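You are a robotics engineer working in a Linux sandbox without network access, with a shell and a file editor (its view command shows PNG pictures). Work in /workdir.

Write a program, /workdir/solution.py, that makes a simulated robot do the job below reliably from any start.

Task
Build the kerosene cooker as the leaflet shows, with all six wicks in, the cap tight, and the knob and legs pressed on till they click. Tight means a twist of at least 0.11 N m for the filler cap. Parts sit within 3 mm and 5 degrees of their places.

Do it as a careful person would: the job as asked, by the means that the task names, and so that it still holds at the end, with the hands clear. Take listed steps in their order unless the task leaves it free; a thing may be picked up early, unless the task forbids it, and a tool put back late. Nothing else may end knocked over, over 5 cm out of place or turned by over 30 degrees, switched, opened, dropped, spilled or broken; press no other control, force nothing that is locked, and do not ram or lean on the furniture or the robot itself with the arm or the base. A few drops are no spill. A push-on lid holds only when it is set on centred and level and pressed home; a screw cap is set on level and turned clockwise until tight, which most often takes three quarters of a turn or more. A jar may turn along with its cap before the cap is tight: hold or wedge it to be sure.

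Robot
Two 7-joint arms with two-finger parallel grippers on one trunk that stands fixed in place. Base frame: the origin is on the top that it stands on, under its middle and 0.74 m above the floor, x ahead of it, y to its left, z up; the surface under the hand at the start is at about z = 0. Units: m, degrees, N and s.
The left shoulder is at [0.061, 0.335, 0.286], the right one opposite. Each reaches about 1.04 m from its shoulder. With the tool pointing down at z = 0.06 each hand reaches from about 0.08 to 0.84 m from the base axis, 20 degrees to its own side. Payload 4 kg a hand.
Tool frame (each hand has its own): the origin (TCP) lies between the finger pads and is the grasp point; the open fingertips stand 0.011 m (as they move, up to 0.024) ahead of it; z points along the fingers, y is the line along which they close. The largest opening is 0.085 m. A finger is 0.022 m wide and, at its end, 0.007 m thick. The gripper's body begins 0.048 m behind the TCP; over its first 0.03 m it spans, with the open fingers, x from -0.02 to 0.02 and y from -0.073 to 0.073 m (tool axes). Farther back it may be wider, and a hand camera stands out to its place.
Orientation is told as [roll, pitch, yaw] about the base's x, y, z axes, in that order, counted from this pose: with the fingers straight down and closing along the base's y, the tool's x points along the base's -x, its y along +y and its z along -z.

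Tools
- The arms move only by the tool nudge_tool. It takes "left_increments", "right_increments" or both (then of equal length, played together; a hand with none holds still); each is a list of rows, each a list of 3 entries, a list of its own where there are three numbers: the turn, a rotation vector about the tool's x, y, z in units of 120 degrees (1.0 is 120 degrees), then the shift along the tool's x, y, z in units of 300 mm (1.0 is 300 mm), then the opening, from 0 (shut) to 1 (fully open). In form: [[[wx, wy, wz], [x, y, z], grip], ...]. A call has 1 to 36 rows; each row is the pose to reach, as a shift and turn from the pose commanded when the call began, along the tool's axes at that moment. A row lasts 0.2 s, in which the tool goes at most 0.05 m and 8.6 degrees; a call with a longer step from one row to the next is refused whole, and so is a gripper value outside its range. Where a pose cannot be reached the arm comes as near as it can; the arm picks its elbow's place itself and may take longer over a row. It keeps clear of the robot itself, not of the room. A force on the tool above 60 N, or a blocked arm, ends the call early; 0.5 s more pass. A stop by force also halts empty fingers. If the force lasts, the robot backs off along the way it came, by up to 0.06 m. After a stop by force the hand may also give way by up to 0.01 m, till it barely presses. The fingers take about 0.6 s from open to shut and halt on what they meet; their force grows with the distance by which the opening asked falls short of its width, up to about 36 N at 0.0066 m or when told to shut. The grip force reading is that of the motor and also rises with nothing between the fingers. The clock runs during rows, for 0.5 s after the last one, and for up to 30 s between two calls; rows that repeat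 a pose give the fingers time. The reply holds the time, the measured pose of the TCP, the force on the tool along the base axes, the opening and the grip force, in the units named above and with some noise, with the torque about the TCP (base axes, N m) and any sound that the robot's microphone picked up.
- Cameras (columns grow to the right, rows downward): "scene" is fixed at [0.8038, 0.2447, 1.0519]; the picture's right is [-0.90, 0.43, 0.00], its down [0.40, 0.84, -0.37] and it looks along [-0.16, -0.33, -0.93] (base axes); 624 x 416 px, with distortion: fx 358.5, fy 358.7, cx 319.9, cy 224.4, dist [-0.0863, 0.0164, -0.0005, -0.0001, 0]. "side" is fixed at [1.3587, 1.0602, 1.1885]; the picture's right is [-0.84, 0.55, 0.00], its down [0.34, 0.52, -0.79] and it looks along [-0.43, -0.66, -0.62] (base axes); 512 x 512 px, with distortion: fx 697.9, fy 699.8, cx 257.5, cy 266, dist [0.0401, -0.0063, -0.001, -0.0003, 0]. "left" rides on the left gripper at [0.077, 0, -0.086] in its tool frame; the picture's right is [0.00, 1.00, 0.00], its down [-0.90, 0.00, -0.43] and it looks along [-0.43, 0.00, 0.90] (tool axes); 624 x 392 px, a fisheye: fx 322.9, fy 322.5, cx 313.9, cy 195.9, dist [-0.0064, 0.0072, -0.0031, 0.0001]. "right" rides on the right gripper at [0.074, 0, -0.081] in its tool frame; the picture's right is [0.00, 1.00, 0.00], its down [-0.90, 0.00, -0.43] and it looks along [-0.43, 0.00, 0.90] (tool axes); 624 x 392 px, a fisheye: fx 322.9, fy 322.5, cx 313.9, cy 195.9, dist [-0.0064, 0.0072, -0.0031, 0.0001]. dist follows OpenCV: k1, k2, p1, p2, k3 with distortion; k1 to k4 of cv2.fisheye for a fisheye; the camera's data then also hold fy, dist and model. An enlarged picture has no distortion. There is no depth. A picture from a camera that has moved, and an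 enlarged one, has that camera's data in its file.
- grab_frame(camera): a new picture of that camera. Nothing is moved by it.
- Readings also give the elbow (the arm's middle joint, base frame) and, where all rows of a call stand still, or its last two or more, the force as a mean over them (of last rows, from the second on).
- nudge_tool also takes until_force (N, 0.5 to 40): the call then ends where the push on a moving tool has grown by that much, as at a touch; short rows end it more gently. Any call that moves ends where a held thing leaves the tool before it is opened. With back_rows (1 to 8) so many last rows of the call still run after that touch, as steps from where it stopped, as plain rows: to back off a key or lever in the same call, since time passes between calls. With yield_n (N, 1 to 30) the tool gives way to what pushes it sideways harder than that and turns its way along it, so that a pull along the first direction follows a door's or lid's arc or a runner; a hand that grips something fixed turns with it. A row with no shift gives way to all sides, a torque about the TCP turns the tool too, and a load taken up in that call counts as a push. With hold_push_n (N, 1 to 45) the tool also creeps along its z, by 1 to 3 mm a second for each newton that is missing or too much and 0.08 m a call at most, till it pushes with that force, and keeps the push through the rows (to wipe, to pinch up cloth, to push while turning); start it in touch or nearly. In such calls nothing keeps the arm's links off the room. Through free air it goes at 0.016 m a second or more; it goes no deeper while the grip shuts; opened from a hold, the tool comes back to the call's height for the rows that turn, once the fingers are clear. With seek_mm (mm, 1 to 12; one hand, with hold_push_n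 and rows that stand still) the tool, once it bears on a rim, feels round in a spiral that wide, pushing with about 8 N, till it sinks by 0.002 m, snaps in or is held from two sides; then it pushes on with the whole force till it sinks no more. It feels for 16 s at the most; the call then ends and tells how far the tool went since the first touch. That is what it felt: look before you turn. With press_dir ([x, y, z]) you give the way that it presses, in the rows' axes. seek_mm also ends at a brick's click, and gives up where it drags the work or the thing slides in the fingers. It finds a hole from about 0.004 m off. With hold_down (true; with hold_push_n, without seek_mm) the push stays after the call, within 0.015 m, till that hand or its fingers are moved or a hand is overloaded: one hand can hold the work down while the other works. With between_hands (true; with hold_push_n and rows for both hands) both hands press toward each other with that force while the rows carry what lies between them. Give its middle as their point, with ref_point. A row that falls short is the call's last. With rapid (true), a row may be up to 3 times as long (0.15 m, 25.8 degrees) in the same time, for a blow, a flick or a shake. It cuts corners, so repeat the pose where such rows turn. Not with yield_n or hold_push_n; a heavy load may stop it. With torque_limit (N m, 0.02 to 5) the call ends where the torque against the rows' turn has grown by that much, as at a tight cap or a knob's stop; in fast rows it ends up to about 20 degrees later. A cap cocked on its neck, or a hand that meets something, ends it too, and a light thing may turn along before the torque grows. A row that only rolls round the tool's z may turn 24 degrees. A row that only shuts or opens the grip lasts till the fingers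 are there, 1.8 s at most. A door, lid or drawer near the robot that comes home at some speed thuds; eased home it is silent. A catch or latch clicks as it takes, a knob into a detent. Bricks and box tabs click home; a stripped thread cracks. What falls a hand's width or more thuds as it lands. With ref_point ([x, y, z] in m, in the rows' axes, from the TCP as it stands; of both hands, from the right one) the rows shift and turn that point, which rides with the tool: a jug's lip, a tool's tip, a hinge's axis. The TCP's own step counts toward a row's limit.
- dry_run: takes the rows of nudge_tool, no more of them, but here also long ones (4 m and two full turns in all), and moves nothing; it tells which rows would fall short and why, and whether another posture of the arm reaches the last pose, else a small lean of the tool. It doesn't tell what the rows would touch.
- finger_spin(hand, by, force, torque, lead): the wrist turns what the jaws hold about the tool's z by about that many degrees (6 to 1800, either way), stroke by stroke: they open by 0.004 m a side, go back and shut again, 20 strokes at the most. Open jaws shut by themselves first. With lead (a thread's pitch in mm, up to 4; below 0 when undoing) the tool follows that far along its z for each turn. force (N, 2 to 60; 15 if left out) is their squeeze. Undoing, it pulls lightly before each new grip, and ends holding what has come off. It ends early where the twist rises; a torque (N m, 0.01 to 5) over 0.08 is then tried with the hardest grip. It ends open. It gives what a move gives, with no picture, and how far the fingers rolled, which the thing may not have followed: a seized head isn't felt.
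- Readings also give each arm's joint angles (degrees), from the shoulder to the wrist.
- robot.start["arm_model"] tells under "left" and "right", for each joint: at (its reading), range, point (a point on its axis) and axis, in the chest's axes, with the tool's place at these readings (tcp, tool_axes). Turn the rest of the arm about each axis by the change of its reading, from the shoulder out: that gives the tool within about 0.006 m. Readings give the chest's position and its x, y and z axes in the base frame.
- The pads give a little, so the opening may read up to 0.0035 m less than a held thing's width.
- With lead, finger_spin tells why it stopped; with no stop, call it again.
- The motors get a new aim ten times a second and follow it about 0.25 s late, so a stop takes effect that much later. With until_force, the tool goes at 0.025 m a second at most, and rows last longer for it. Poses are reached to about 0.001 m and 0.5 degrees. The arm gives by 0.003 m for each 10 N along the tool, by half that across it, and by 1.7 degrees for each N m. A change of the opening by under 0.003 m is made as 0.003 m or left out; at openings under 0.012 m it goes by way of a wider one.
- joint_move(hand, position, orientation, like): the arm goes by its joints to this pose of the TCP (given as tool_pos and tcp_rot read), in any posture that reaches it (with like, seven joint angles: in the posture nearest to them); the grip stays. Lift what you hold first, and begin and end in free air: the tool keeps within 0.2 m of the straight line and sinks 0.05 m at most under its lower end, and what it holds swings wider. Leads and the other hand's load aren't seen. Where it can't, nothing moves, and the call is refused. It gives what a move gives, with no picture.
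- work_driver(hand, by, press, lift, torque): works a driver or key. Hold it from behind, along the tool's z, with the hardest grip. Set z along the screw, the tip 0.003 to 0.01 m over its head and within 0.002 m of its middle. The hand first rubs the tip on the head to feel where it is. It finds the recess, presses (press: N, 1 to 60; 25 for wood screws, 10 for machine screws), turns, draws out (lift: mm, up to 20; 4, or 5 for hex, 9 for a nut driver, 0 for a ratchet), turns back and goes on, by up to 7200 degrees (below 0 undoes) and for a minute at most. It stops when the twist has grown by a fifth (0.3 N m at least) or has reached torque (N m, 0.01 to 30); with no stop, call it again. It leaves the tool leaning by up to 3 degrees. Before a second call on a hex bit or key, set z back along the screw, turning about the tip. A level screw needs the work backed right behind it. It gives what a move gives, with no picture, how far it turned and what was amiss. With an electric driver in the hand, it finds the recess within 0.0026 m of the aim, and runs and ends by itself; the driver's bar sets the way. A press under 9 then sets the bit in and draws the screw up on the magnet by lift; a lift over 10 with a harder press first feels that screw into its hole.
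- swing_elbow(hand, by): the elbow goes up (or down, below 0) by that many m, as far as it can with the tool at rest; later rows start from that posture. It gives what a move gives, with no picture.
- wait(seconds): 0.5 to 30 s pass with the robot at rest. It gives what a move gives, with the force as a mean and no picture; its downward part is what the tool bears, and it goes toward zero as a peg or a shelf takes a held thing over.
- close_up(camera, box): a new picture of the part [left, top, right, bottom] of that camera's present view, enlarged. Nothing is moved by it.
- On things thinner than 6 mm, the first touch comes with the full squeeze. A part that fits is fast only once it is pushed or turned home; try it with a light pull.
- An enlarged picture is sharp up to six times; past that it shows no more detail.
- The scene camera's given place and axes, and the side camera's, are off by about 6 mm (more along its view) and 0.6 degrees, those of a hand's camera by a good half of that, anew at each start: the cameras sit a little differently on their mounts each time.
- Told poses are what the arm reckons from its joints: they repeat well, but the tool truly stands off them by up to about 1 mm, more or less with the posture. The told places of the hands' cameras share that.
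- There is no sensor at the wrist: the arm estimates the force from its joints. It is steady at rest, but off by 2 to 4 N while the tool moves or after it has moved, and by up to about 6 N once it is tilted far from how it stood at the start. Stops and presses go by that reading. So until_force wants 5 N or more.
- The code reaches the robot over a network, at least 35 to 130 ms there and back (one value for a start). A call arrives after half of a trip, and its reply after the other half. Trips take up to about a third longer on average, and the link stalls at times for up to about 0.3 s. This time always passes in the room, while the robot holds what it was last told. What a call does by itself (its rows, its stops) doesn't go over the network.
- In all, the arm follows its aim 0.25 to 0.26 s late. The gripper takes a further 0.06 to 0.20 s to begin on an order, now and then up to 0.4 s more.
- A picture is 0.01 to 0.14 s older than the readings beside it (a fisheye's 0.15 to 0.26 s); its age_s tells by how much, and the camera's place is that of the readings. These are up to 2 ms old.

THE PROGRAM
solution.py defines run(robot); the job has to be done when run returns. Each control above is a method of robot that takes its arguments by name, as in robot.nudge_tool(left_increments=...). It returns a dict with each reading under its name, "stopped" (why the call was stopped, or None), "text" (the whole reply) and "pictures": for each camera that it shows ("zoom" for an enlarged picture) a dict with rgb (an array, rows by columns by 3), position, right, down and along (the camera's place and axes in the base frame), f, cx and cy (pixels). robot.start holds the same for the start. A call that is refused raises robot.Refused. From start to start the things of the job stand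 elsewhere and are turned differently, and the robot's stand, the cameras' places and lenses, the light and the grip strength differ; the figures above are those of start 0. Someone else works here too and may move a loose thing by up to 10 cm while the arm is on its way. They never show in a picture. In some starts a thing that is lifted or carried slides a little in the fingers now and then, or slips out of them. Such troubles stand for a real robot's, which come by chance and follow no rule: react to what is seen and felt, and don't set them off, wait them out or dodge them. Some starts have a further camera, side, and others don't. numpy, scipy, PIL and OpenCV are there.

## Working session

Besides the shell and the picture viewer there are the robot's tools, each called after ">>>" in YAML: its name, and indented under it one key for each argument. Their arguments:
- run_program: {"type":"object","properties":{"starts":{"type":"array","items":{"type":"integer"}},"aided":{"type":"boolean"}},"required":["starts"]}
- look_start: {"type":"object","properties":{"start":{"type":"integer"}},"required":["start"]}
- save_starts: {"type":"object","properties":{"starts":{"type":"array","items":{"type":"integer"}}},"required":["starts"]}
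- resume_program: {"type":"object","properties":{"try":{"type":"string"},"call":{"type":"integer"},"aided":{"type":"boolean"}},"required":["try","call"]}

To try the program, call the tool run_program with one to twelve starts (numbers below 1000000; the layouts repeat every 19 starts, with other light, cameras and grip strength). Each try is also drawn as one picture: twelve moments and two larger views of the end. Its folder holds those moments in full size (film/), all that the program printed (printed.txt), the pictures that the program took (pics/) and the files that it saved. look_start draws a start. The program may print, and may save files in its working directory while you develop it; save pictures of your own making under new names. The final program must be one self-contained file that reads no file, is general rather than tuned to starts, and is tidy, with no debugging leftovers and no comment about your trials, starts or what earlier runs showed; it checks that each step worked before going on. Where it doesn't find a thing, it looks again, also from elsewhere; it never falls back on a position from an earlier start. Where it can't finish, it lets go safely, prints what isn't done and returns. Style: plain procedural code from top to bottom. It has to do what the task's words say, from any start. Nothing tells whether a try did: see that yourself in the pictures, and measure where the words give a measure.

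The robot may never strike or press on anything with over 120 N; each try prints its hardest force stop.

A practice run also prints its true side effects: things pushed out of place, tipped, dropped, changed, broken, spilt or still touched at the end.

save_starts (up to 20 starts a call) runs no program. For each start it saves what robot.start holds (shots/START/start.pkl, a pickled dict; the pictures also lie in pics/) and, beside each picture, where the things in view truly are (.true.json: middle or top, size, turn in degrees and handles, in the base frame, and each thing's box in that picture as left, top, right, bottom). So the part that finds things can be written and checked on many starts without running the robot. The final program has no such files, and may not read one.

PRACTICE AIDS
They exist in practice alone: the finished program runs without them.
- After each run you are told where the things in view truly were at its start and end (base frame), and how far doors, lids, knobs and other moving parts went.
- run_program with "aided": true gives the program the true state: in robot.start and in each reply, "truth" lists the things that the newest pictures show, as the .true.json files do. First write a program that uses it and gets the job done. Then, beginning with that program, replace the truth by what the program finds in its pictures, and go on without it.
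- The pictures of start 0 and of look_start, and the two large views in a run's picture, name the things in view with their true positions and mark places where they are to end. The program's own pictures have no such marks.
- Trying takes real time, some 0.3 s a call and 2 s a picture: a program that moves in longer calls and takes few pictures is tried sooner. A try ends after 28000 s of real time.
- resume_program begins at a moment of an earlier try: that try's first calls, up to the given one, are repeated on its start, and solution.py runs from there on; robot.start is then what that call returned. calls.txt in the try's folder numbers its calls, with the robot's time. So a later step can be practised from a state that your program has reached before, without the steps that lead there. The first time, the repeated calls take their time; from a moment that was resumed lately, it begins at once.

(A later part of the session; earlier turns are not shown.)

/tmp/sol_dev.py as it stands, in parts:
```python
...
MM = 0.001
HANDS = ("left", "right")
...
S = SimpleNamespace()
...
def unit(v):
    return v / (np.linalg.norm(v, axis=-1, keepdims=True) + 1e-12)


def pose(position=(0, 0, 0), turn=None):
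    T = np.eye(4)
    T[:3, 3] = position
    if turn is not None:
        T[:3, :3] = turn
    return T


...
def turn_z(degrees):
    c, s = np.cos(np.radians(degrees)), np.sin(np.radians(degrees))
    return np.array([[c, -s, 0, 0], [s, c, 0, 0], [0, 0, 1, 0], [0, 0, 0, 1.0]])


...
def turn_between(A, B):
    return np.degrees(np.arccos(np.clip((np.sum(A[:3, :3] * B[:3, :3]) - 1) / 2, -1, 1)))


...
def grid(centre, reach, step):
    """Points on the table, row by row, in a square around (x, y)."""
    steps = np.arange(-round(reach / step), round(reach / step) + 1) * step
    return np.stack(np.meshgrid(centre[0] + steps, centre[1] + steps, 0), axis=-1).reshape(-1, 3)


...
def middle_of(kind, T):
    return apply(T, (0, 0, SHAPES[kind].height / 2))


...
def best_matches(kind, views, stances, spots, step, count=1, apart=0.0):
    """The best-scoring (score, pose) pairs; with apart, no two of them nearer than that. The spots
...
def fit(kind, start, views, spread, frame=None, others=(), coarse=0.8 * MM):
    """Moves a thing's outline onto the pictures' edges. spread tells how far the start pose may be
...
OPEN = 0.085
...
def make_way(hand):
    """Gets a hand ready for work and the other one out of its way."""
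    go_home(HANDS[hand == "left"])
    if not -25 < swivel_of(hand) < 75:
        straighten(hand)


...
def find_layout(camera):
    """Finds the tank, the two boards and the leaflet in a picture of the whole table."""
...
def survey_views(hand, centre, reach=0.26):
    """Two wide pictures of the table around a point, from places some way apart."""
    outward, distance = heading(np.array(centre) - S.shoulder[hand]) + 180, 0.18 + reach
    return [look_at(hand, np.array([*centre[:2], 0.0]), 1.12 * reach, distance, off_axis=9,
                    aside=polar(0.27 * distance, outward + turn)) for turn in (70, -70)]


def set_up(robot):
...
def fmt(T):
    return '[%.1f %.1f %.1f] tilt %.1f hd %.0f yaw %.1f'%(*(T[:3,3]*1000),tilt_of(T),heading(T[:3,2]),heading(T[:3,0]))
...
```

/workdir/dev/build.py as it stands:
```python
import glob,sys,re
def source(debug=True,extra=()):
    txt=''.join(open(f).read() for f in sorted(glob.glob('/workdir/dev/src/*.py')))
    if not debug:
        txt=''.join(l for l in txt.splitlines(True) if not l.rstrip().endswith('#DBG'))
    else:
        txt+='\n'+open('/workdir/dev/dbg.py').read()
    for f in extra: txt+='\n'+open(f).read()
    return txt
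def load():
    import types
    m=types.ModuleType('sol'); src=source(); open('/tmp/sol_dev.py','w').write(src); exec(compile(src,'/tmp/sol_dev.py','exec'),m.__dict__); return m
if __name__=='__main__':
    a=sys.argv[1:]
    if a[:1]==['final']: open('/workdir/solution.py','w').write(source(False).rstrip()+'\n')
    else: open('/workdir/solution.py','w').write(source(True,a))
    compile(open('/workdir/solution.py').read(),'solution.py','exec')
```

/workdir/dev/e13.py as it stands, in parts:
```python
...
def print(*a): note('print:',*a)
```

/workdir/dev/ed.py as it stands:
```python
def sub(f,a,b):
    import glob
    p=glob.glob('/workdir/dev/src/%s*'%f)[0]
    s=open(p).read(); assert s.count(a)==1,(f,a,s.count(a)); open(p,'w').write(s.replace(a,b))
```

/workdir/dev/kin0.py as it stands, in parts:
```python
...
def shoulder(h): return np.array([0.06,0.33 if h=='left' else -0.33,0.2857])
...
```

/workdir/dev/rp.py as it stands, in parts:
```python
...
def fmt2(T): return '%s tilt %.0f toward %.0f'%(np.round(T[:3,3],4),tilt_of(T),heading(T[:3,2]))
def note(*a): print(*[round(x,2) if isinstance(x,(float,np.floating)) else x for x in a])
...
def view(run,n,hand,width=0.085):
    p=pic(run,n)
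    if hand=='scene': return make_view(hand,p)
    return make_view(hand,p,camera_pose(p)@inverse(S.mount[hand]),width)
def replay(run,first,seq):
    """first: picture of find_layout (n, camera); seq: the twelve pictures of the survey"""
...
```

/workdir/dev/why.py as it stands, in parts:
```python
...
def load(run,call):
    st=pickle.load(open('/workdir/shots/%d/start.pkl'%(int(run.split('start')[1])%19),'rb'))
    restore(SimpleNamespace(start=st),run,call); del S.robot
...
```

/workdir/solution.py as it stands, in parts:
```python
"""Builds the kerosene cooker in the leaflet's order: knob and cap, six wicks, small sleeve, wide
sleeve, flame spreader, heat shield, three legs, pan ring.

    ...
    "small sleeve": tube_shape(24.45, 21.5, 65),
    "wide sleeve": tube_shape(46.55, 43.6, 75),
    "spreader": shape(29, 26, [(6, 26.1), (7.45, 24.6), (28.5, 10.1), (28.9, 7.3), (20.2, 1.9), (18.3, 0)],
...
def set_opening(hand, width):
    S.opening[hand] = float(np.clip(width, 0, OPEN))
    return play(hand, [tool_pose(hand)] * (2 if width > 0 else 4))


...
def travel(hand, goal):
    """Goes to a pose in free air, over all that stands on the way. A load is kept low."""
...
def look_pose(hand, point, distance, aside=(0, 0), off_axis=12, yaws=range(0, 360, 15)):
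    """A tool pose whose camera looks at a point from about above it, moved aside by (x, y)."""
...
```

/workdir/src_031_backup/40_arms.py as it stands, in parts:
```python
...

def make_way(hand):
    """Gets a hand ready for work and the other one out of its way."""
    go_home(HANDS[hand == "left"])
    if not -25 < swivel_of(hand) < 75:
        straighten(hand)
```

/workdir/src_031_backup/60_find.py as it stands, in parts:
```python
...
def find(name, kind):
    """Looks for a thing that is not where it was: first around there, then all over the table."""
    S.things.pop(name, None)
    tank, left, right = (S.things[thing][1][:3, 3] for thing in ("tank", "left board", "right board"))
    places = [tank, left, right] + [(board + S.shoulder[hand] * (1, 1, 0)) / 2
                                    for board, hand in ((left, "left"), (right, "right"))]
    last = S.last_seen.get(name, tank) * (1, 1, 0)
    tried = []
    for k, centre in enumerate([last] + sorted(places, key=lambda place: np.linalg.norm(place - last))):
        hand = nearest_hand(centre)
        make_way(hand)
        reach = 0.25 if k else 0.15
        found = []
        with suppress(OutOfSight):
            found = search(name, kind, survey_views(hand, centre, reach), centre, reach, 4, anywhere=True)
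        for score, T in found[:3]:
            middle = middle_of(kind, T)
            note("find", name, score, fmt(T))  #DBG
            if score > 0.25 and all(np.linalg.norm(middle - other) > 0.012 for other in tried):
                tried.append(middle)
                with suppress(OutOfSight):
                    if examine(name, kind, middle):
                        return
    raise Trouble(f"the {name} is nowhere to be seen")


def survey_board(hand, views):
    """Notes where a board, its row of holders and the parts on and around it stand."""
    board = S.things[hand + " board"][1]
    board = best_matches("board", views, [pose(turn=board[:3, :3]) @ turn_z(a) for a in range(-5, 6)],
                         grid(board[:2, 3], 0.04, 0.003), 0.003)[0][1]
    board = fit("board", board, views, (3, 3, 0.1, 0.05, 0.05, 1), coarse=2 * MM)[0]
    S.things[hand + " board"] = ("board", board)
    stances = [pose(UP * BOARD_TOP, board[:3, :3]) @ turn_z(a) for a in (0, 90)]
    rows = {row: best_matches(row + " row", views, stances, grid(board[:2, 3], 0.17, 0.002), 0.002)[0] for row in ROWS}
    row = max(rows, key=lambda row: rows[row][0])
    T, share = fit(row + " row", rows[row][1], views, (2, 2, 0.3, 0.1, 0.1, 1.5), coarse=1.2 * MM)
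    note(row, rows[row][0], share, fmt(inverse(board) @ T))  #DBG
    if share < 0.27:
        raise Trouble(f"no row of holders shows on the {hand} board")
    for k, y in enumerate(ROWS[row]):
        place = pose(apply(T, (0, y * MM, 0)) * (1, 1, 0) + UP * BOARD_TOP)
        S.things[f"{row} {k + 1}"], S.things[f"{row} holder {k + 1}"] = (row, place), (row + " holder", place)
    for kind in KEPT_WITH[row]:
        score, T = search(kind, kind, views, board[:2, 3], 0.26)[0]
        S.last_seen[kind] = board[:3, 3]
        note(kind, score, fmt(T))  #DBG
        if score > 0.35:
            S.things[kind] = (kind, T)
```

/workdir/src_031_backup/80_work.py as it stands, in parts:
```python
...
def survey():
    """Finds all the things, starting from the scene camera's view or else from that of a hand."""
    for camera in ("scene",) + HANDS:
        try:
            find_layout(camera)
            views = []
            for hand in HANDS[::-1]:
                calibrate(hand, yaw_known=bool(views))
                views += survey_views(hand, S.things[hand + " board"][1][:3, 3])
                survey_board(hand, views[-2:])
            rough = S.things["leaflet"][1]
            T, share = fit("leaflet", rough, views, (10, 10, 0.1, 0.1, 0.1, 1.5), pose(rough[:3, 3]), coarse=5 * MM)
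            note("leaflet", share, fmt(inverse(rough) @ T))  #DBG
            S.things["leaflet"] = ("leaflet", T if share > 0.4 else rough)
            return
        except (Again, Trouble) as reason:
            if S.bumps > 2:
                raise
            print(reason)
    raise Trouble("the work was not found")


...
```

View /tmp/a.png

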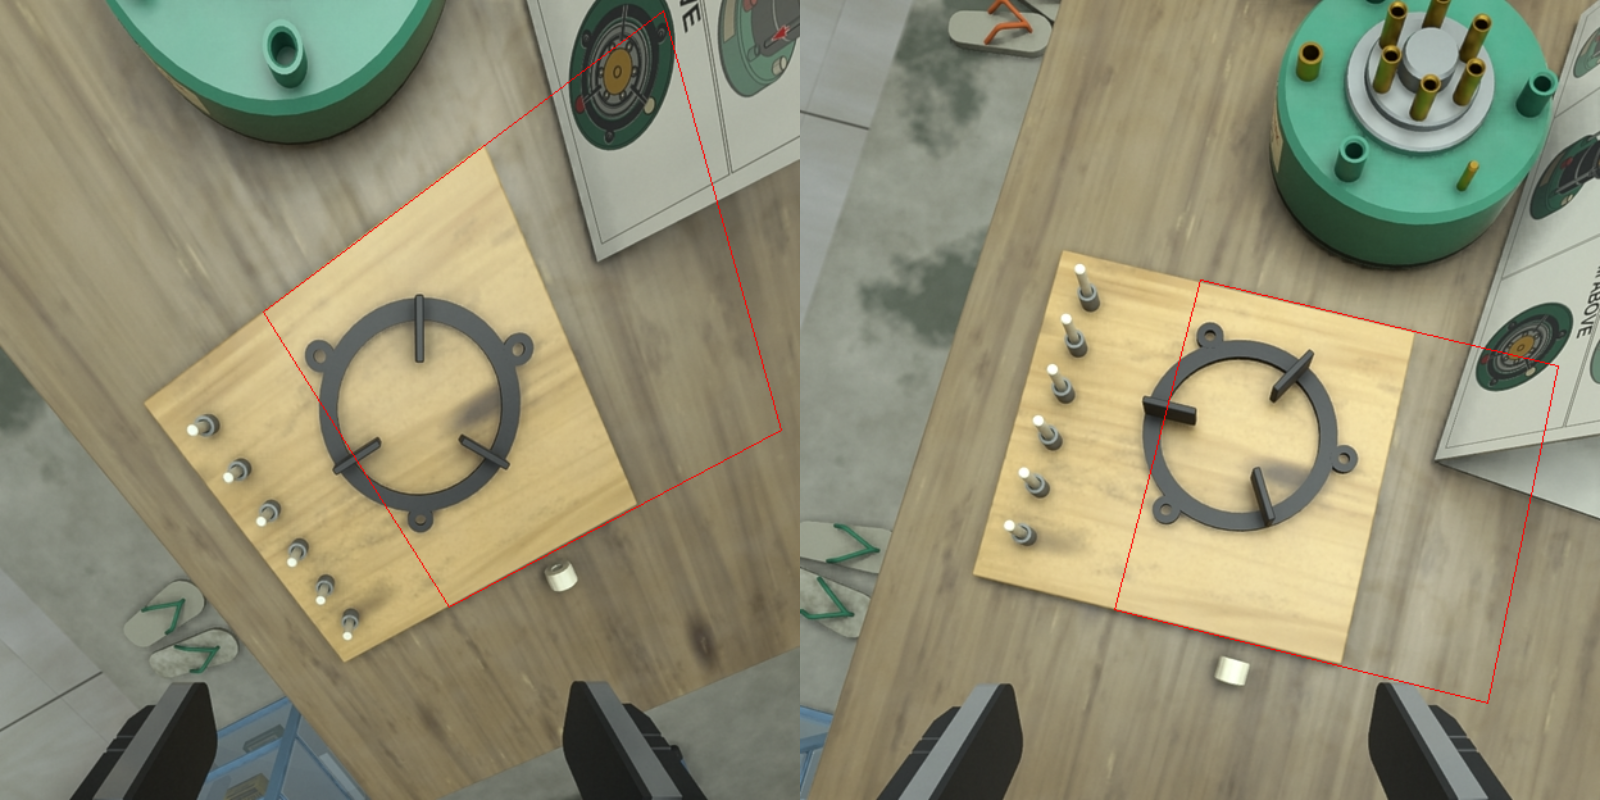

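```bash
cd /workdir/dev; cat > /tmp/p.py <<'EOF'
from ed import sub
sub('60','''def survey_board(hand, views):
    """Notes where a board, its row of holders and the parts on and around it stand."""
    board = S.things[hand + " board"][1]
    board = best_matches("board", views, [pose(turn=board[:3, :3]) @ turn_z(a) for a in range(-5, 6)],
                         grid(board[:2, 3], 0.04, 0.003), 0.003)[0][1]
    board = fit("board", board, views, (3, 3, 0.1, 0.05, 0.05, 1), coarse=2 * MM)[0]
    S.things[hand + " board"] = ("board", board)
''','''def measure_board(hand):
    """Measures a board in two wide pictures, taken anew if they were off its middle. Returns them."""
    board = S.things[hand + " board"][1]
    for _ in range(2):
        centre = board[:3, 3]
        views = survey_views(hand, centre)
        for reach, cell, turn in ((0.16, 0.006, 2), (0.02, 0.003, 1)):
            stances = [pose(turn=board[:3, :3]) @ turn_z(turn * k) for k in range(-5, 6)]
            board = best_matches("board", views, stances, grid(board[:2, 3], reach, cell), cell)[0][1]
        board = fit("board", board, views, (3, 3, 0.1, 0.05, 0.05, 1), coarse=2 * MM)[0]
        S.things[hand + " board"] = ("board", board)
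        if np.linalg.norm(board[:3, 3] - centre) < 0.05:
            break
    return views


def survey_board(hand, views):
    """Notes where a board's row of holders and the parts on and around it stand."""
    board = S.things[hand + " board"][1]
''')
sub('60','''        S.last_seen[kind] = board[:3, 3]
        note(kind, score, fmt(T))  #DBG
        if score > 0.35:''','''        S.last_seen[kind] = middle_of(kind, T)
        note(kind, score, fmt(T))  #DBG
        if score > 0.3:''')
sub('60','''    places = [tank, left, right] + [(board + S.shoulder[hand] * (1, 1, 0)) / 2
                                    for board, hand in ((left, "left"), (right, "right"))]
''','''    places = [tank]
    for board, hand in ((left, "left"), (right, "right")):
        places += [board, board + 0.15 * unit(board - tank), (board + S.shoulder[hand] * (1, 1, 0)) / 2]
''')
sub('60','''        make_way(hand)
        reach = 0.25 if k else 0.15
''','''        make_way(hand)
        S.opening[hand] = OPEN
        reach = 0.25 if k else 0.15
''')
sub('80','''    for camera in ("scene",) + HANDS:''','''    for camera in ("scene", "scene") + HANDS:''')
sub('80','''                views += survey_views(hand, S.things[hand + " board"][1][:3, 3])
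''','''                views += measure_board(hand)
''')
EOF
PYTHONPATH=. python3 /tmp/p.py; python3 lint.py; cat > rb.py <<'EOF'
from rp import *
import os,re
for R in sys.argv[1:]:
    n=int(R.split('start')[1])
    st=pickle.load(open('/workdir/shots/%d/start.pkl'%(n if n in (78,80) else n%19),'rb'))
    set_up(SimpleNamespace(start=st))
    ns=sorted(int(os.path.basename(f)[:3]) for f in glob.glob('/workdir/runs/%s/pics/*_zoom.json'%R))
    cam='scene'
    if n==78: ns=ns[5:]; cam='left'
    M.go_home=M.make_way=lambda *a:None
    M.photograph=lambda c,*a,**k: view(R,ns[0],c)
    M.look_at=M.photograph
    find_layout(cam)
    for hand,pair in (('right',ns[5:7]),('left',ns[11:13])):
        vs=[view(R,k,hand) for k in pair]; calls=[]
        M.survey_views=lambda *a: (calls.append(1),vs)[1]
        rough=S.things[hand+' board'][1]
        old=best_matches("board", vs, [pose(turn=rough[:3, :3]) @ turn_z(a) for a in range(-5, 6)],grid(rough[:2, 3], 0.04, 0.003), 0.003)[0]
        o=fit("board", old[1], vs, (3, 3, 0.1, 0.05, 0.05, 1), coarse=2 * MM)[0]
        t=time.time(); measure_board(hand); b=S.things[hand+' board'][1]
        print(R,hand,'old score %.2f'%old[0],np.round(b[:2,3],3),'diff',np.round((b-o)[:2,3]/MM,1),round(turn_between(b,o),2),len(calls),'%.1fs'%(time.time()-t),flush=True)
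EOF
cd /workdir/runs; A=$(ls -d 031_* ); B=$(ls -d 029_* ); cd ../dev; (OMP_NUM_THREADS=1 timeout 70 python3 rb.py $B > /tmp/rb2 2>&1 &); sleep 1; OMP_NUM_THREADS=1 timeout 70 python3 rb.py 031_start78 $A; cat /tmp/rb2
```

```text
undefined set()
2111 lines
031_start78 right old score 0.45 [ 0.552 -0.313] diff [0. 0.] 0.0 1 0.3s
031_start78 left old score 0.24 [0.55  0.273] diff [130.5   2.1] 2.02 2 0.5s
031_start111 right old score 0.48 [ 0.513 -0.323] diff [0. 0.] 0.0 1 0.3s
031_start111 left old score 0.52 [0.512 0.276] diff [0. 0.] 0.0 1 0.3s
031_start76 right old score 0.47 [ 0.565 -0.369] diff [0. 0.] 0.0 1 0.2s
031_start76 left old score 0.55 [0.559 0.255] diff [-0. -0.] 0.0 1 0.3s
031_start78 right old score 0.45 [ 0.552 -0.313] diff [0. 0.] 0.0 1 0.3s
031_start78 left old score 0.24 [0.55  0.273] diff [130.5   2.1] 2.02 2 0.6s
031_start79 right old score 0.37 [ 0.568 -0.354] diff [0. 0.] 0.0 1 0.3s
031_start79 left old score 0.64 [0.585 0.246] diff [ 0. -0.] 0.0 1 0.3s
031_start80 right old score 0.24 [ 0.512 -0.307] diff [  4.2 -75.2] 0.56 2 0.5s
031_start80 left old score 0.53 [0.536 0.282] diff [0. 0.] 0.0 1 0.4s
031_start81 right old score 0.36 [ 0.565 -0.355] diff [0. 0.] 0.0 1 0.4s
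031_start81 left old score 0.58 [0.557 0.257] diff [0. 0.] 0.0 1 0.4s
031_start82 right old score 0.40 [ 0.521 -0.301] diff [0. 0.] 0.0 1 0.3s
031_start82 left old score 0.50 [0.512 0.286] diff [-0. -0.] 0.0 1 0.4s
031_start83 right old score 0.35 [ 0.545 -0.348] diff [0. 0.] 0.0 1 0.3s
031_start83 left old score 0.48 [0.59  0.238] diff [ 0. -0.] 0.0 1 0.3s
031_start85 right old score 0.38 [ 0.515 -0.323] diff [-0. -0.] 0.0 1 0.3s
031_start85 left old score 0.48 [0.52  0.308] diff [0. 0.] 0.0 1 0.3s
031_start86 right old score 0.43 [ 0.514 -0.257] diff [0. 0.] 0.0 1 0.3s
031_start86 left old score 0.77 [0.514 0.33 ] diff [0. 0.] 0.0 1 0.3s
031_start92 right old score 0.38 [ 0.512 -0.314] diff [0. 0.] 0.0 1 0.3s
031_start92 left old score 0.56 [0.507 0.277] diff [0. 0.] 0.0 1 0.3s
031_start93 right old score 0.34 [ 0.536 -0.247] diff [0. 0.] 0.0 1 0.3s
031_start93 left old score 0.72 [0.502 0.364] diff [0. 0.] 0.0 1 0.3s
029_start65 right old score 0.43 [ 0.569 -0.278] diff [0. 0.] 0.0 1 0.4s
029_start65 left old score 0.56 [0.568 0.33 ] diff [ 0. -0.] 0.0 1 0.4s
029_start66 right old score 0.41 [ 0.514 -0.32 ] diff [0. 0.] 0.0 1 0.3s
029_start66 left old score 0.60 [0.516 0.303] diff [0. 0.] 0.0 1 0.3s
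029_start67 right old score 0.35 [ 0.514 -0.263] diff [0.3 1.7] 0.04 1 0.2s
029_start67 left old score 0.72 [0.512 0.329] diff [0. 0.] 0.0 1 0.3s
029_start68 right old score 0.34 [ 0.56  -0.261] diff [0. 0.] 0.0 1 0.3s
029_start68 left old score 0.46 [0.557 0.317] diff [-0.  0.] 0.0 1 0.3s
029_start69 right old score 0.41 [ 0.501 -0.297] diff [ 0. -0.] 0.0 1 0.3s
029_start69 left old score 0.60 [0.532 0.288] diff [0. 0.] 0.0 1 0.3s
029_start70 right old score 0.38 [ 0.557 -0.4  ] diff [0. 0.] 0.0 1 0.4s
029_start70 left old score 0.63 [0.567 0.175] diff [ 0. -0.] 0.0 1 0.3s
029_start71 right old score 0.38 [ 0.516 -0.324] diff [0. 0.] 0.0 1 0.3s
029_start71 left old score 0.72 [0.511 0.286] diff [0. 0.] 0.0 1 0.3s
029_start72 right old score 0.33 [ 0.558 -0.32 ] diff [0. 0.] 0.0 1 0.4s
029_start72 left old score 0.55 [0.56  0.274] diff [0. 0.] 0.0 1 0.4s
029_start73 right old score 0.44 [ 0.521 -0.319] diff [0. 0.] 0.0 1 0.2s
029_start73 left old score 0.62 [0.504 0.281] diff [0. 0.] 0.0 1 0.3s
029_start74 right old score 0.39 [ 0.531 -0.241] diff [0. 0.] 0.0 1 0.4s
029_start74 left old score 0.69 [0.5   0.365] diff [0. 0.] 0.0 1 0.3s
029_start75 right old score 0.32 [ 0.554 -0.24 ] diff [0.2 0. ] 0.01 1 0.3s
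029_start75 left old score 0.62 [0.551 0.349] diff [0. 0.] 0.0 1 0.3s
029_start77 right old score 0.34 [ 0.715 -0.211] diff [0. 0.] 0.0 1 0.4s
029_start77 left old score 0.72 [0.31 0.23] diff [0. 0.] 0.0 1 0.3s
```

```bash
cd /workdir/dev; cat > r80c.py <<'EOF'
from rp import *
R='031_start80'
replay(R,(7,'scene'),(10,13,15,19,22,24,29,31,34,36,39,41))
M.note=note
vs=[view(R,k,'right') for k in (22,24)]
M.survey_views=lambda *a: vs
print('old board',fmt2(S.things['right board'][1]))
for k in ('small sleeve','cap','shield','wide sleeve','spreader'): S.things.pop(k,None)
survey_board('right',measure_board('right'))
print('new board',fmt2(S.things['right board'][1]))
EOF
OMP_NUM_THREADS=1 python3 r80c.py; grep -o '"small flame sleeve[^}]*}' ../shots/80/pics/000_scene.true.json | head -2; grep -n "def play" -A28 src/40_arms.py; python3 build.py final; cd ..; diff final_031.py solution.py
```

```text
old board [ 0.5103 -0.2279 -0.0001] tilt 0 toward -28
leg 0.49 0.59 [119.6 -1.9 9.2] tilt 0.1 hd 14 yaw -0.0
shield 0.91 [476.7 -421.4 8.9] tilt 0.0 hd 150 yaw 0.0
wide sleeve 0.78 [571.4 -188.1 9.0] tilt 0.0 hd 57 yaw -0.0
small sleeve 0.57 [592.3 -442.7 7.7] tilt 18.7 hd -89 yaw 98.2
spreader 0.68 [641.2 -299.5 9.0] tilt 0.0 hd 18 yaw 0.0
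cap 0.87 [665.5 -216.8 5.6] tilt 25.7 hd -0 yaw 9.6
new board [ 0.5109 -0.3011 -0.0002] tilt 0 toward -36
"small flame sleeve", "centre": [0.593, -0.454, 0.039], "size": [0.049, 0.049, 0.065], "yaw": -111.0, "tilt": 18, "foot_top_z": [-0.002, 0.079], "box": [157, 312, 191, 337]}
179:def play(hand, path, **options):
180-    """Runs the tool through a list of poses, one for each row. Returns the last reply."""
181-    for _ in range(len(path) // 20 + 3):
182-        start = inverse(tool_pose(hand))
183-        rows = []
184-        for T in path[:36]:
185-            step = start @ T
186-            if rows and turn_between(step, np.eye(4)) > 170:
187-                break
188-            rows.append([(np.degrees(rotvec_of(step)) / 120).tolist(), (step[:3, 3] / 0.3).tolist(),
189-                         S.opening[hand] / OPEN])
190-        reply = command("nudge_tool", **{hand + "_increments": rows}, **options)
191-        if hand in S.held and S.opening[hand] == 0:
192-            check_load(hand)
193-        rest = path[len(rows):]
194-        if reply["stopped"] or not rest:
195-            return reply
196-        path = between(tool_pose(hand), rest[0], 0.04) + rest[1:]
197-    raise Again(f"the {hand} arm cannot follow its way")
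198-
199-
200-def between(A, B, step, turn=7.0):
201-    """Poses on the straight way from A to B, at most step m and turn degrees apart."""
202-    count = int(max(np.linalg.norm(B[:3, 3] - A[:3, 3]) / step, turn_between(A, B) / turn)) + 1
203-    rotvec = rotvec_of(inverse(A) @ B)
204-    return [shifted(A @ turn_by(rotvec * k / count), (B[:3, 3] - A[:3, 3]) * k / count) for k in range(1, count + 1)]
205-
206-
207-def line_to(hand, goal, step=0.015, rest=0, **options):
1226,1227c1226,1228
<     places = [tank, left, right] + [(board + S.shoulder[hand] * (1, 1, 0)) / 2
<                                     for board, hand in ((left, "left"), (right, "right"))]
---
>     places = [tank]
>     for board, hand in ((left, "left"), (right, "right")):
>         places += [board, board + 0.15 * unit(board - tank), (board + S.shoulder[hand] * (1, 1, 0)) / 2]
1232a1234
>         S.opening[hand] = OPEN
1246a1249,1264
> def measure_board(hand):
>     """Measures a board in two wide pictures, taken anew if they were off its middle. Returns them."""
>     board = S.things[hand + " board"][1]
>     for _ in range(2):
>         centre = board[:3, 3]
>         views = survey_views(hand, centre)
>         for reach, cell, turn in ((0.16, 0.006, 2), (0.02, 0.003, 1)):
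>             stances = [pose(turn=board[:3, :3]) @ turn_z(turn * k) for k in range(-5, 6)]
>             board = best_matches("board", views, stances, grid(board[:2, 3], reach, cell), cell)[0][1]
>         board = fit("board", board, views, (3, 3, 0.1, 0.05, 0.05, 1), coarse=2 * MM)[0]
>         S.things[hand + " board"] = ("board", board)
>         if np.linalg.norm(board[:3, 3] - centre) < 0.05:
>             break
>     return views
> 
> 
1248c1266
<     """Notes where a board, its row of holders and the parts on and around it stand."""
---
>     """Notes where a board's row of holders and the parts on and around it stand."""
1250,1253d1267
<     board = best_matches("board", views, [pose(turn=board[:3, :3]) @ turn_z(a) for a in range(-5, 6)],
<                          grid(board[:2, 3], 0.04, 0.003), 0.003)[0][1]
<     board = fit("board", board, views, (3, 3, 0.1, 0.05, 0.05, 1), coarse=2 * MM)[0]
<     S.things[hand + " board"] = ("board", board)
1265,1266c1279,1280
<         S.last_seen[kind] = board[:3, 3]
<         if score > 0.35:
---
>         S.last_seen[kind] = middle_of(kind, T)
>         if score > 0.3:
2065c2079
<     for camera in ("scene",) + HANDS:
---
>     for camera in ("scene", "scene") + HANDS:
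2071c2085
<                 views += survey_views(hand, S.things[hand + " board"][1][:3, 3])
---
>                 views += measure_board(hand)
```

```bash
cd /workdir/dev; sed -n 160,178p src/40_arms.py; sed -n 207,262p src/40_arms.py
```

```text
# ---------------------------------------------------------------- moving

def lose_sight(name, point):
    S.last_seen[name] = np.array(point)
    S.things.pop(name, None)
    raise Again(f"the {name} is not where it was")


def check_load(hand):
    held = S.held[hand]
    if width_of(hand) < held.width - 2.5 * MM:
        del S.held[hand]
        middle = middle_of(held.kind, tool_pose(hand) @ held.pose)
        S.upset |= np.linalg.norm((middle - S.things["tank"][1][:3, 3])[:2]) < 0.14 + size_of(held.kind)
        print(f"the {held.name} slipped out of the fingers")
        note("dropped", held.name, fmt(tool_pose(hand) @ held.pose))  #DBG
        lose_sight(held.name, middle)


def line_to(hand, goal, step=0.015, rest=0, **options):
    return play(hand, between(tool_pose(hand), goal, step, 4.0) + [goal] * rest, **options)


def rise(hand, by, step=0.012, rest=0):
    return line_to(hand, shifted(tool_pose(hand), UP * by), step, rest)


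def set_opening(hand, width):
    S.opening[hand] = float(np.clip(width, 0, OPEN))
    return play(hand, [tool_pose(hand)] * (2 if width > 0 else 4))


def within_reach(hand, T):
    """The pose, leaned about the fingertips as far as it takes to bring the wrist within reach."""
    for _ in range(25):
        arm = apply(T, (0, 0, -WRIST_TO_TOOL)) - S.shoulder[hand]
        span = np.linalg.norm(arm)
        if 0.24 < span < 0.718:
            break
        axis = unit(np.cross(T[:3, 2], arm)) * np.radians(1.5 if span > 0.5 else -1.5)
        T = pose(T[:3, 3], turn_by(axis)[:3, :3] @ T[:3, :3])
    return T


def crossing(hand, start, goal):
    """Poses straight across from start to goal, on which the tool turns the way its joints allow."""
    first, last = joints_of(hand), posture(hand, goal, np.clip(swivel_of(hand), 0, 30))
    last = posture(hand, goal) if last is None else last
    if last is None:
        return [start] + between(start, goal, 0.015, 5.0)
    errors = [rotvec_of(inverse(arm_links(hand, q)[2]) @ T) for q, T in ((first, start), (last, goal))]
    count = int(max(np.linalg.norm(goal[:2, 3] - start[:2, 3]) / 0.015, np.abs(last - first).max() / 8)) + 1
    path = []
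    for k in np.linspace(0, 1, count + 1):
        T = arm_links(hand, first + k * (last - first))[2] @ turn_by(errors[0] + k * (errors[1] - errors[0]))
        T[:3, 3] = start[:3, 3] + k * (goal[:3, 3] - start[:3, 3])
        path.append(T)
    return path


def paced(corners, step):
    """Rows along a chain of poses, which start and end gently."""
    fine = [corners[0]]
    for T in corners[1:]:
        fine += between(fine[-1], T, step / 6, 7.6 / 6)
    effort = np.cumsum([0] + [max(np.linalg.norm(A[:3, 3] - B[:3, 3]) / step, turn_between(A, B) / 7.6)
                              for A, B in zip(fine, fine[1:])])
    rows, k = [], 0
    while k < len(fine) - 1:
        stride = min(1, 0.4 + 0.6 * effort[k], 0.3 + 0.4 * (effort[-1] - effort[k]))
        k = max(k + 1, np.searchsorted(effort, effort[k] + stride, side="right") - 1)
        rows.append(fine[k])
    return rows
```

```bash
cd /workdir/dev; cat > /tmp/p.py <<'EOF'
from ed import sub
sub('60','''        S.opening[hand] = OPEN
        reach = 0.25''','''        reach = 0.25''')
sub('50','''    travel(hand, look_pose(hand, point, distance, **where))
    return photograph''','''    travel(hand, look_pose(hand, point, distance, **where))
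    if hand not in S.held and S.opening[hand] < OPEN:
        set_opening(hand, OPEN)
    return photograph''')
EOF
PYTHONPATH=. python3 /tmp/p.py; python3 lint.py; python3 build.py final; cd ..; python3 -m py_compile solution.py; cp solution.py final_032.py; grep -c "DBG\|note(" solution.py; grep -n "^OPEN\|OPEN =" solution.py
```

```text
undefined set()
2112 lines
0
521:OPEN = 0.085
```

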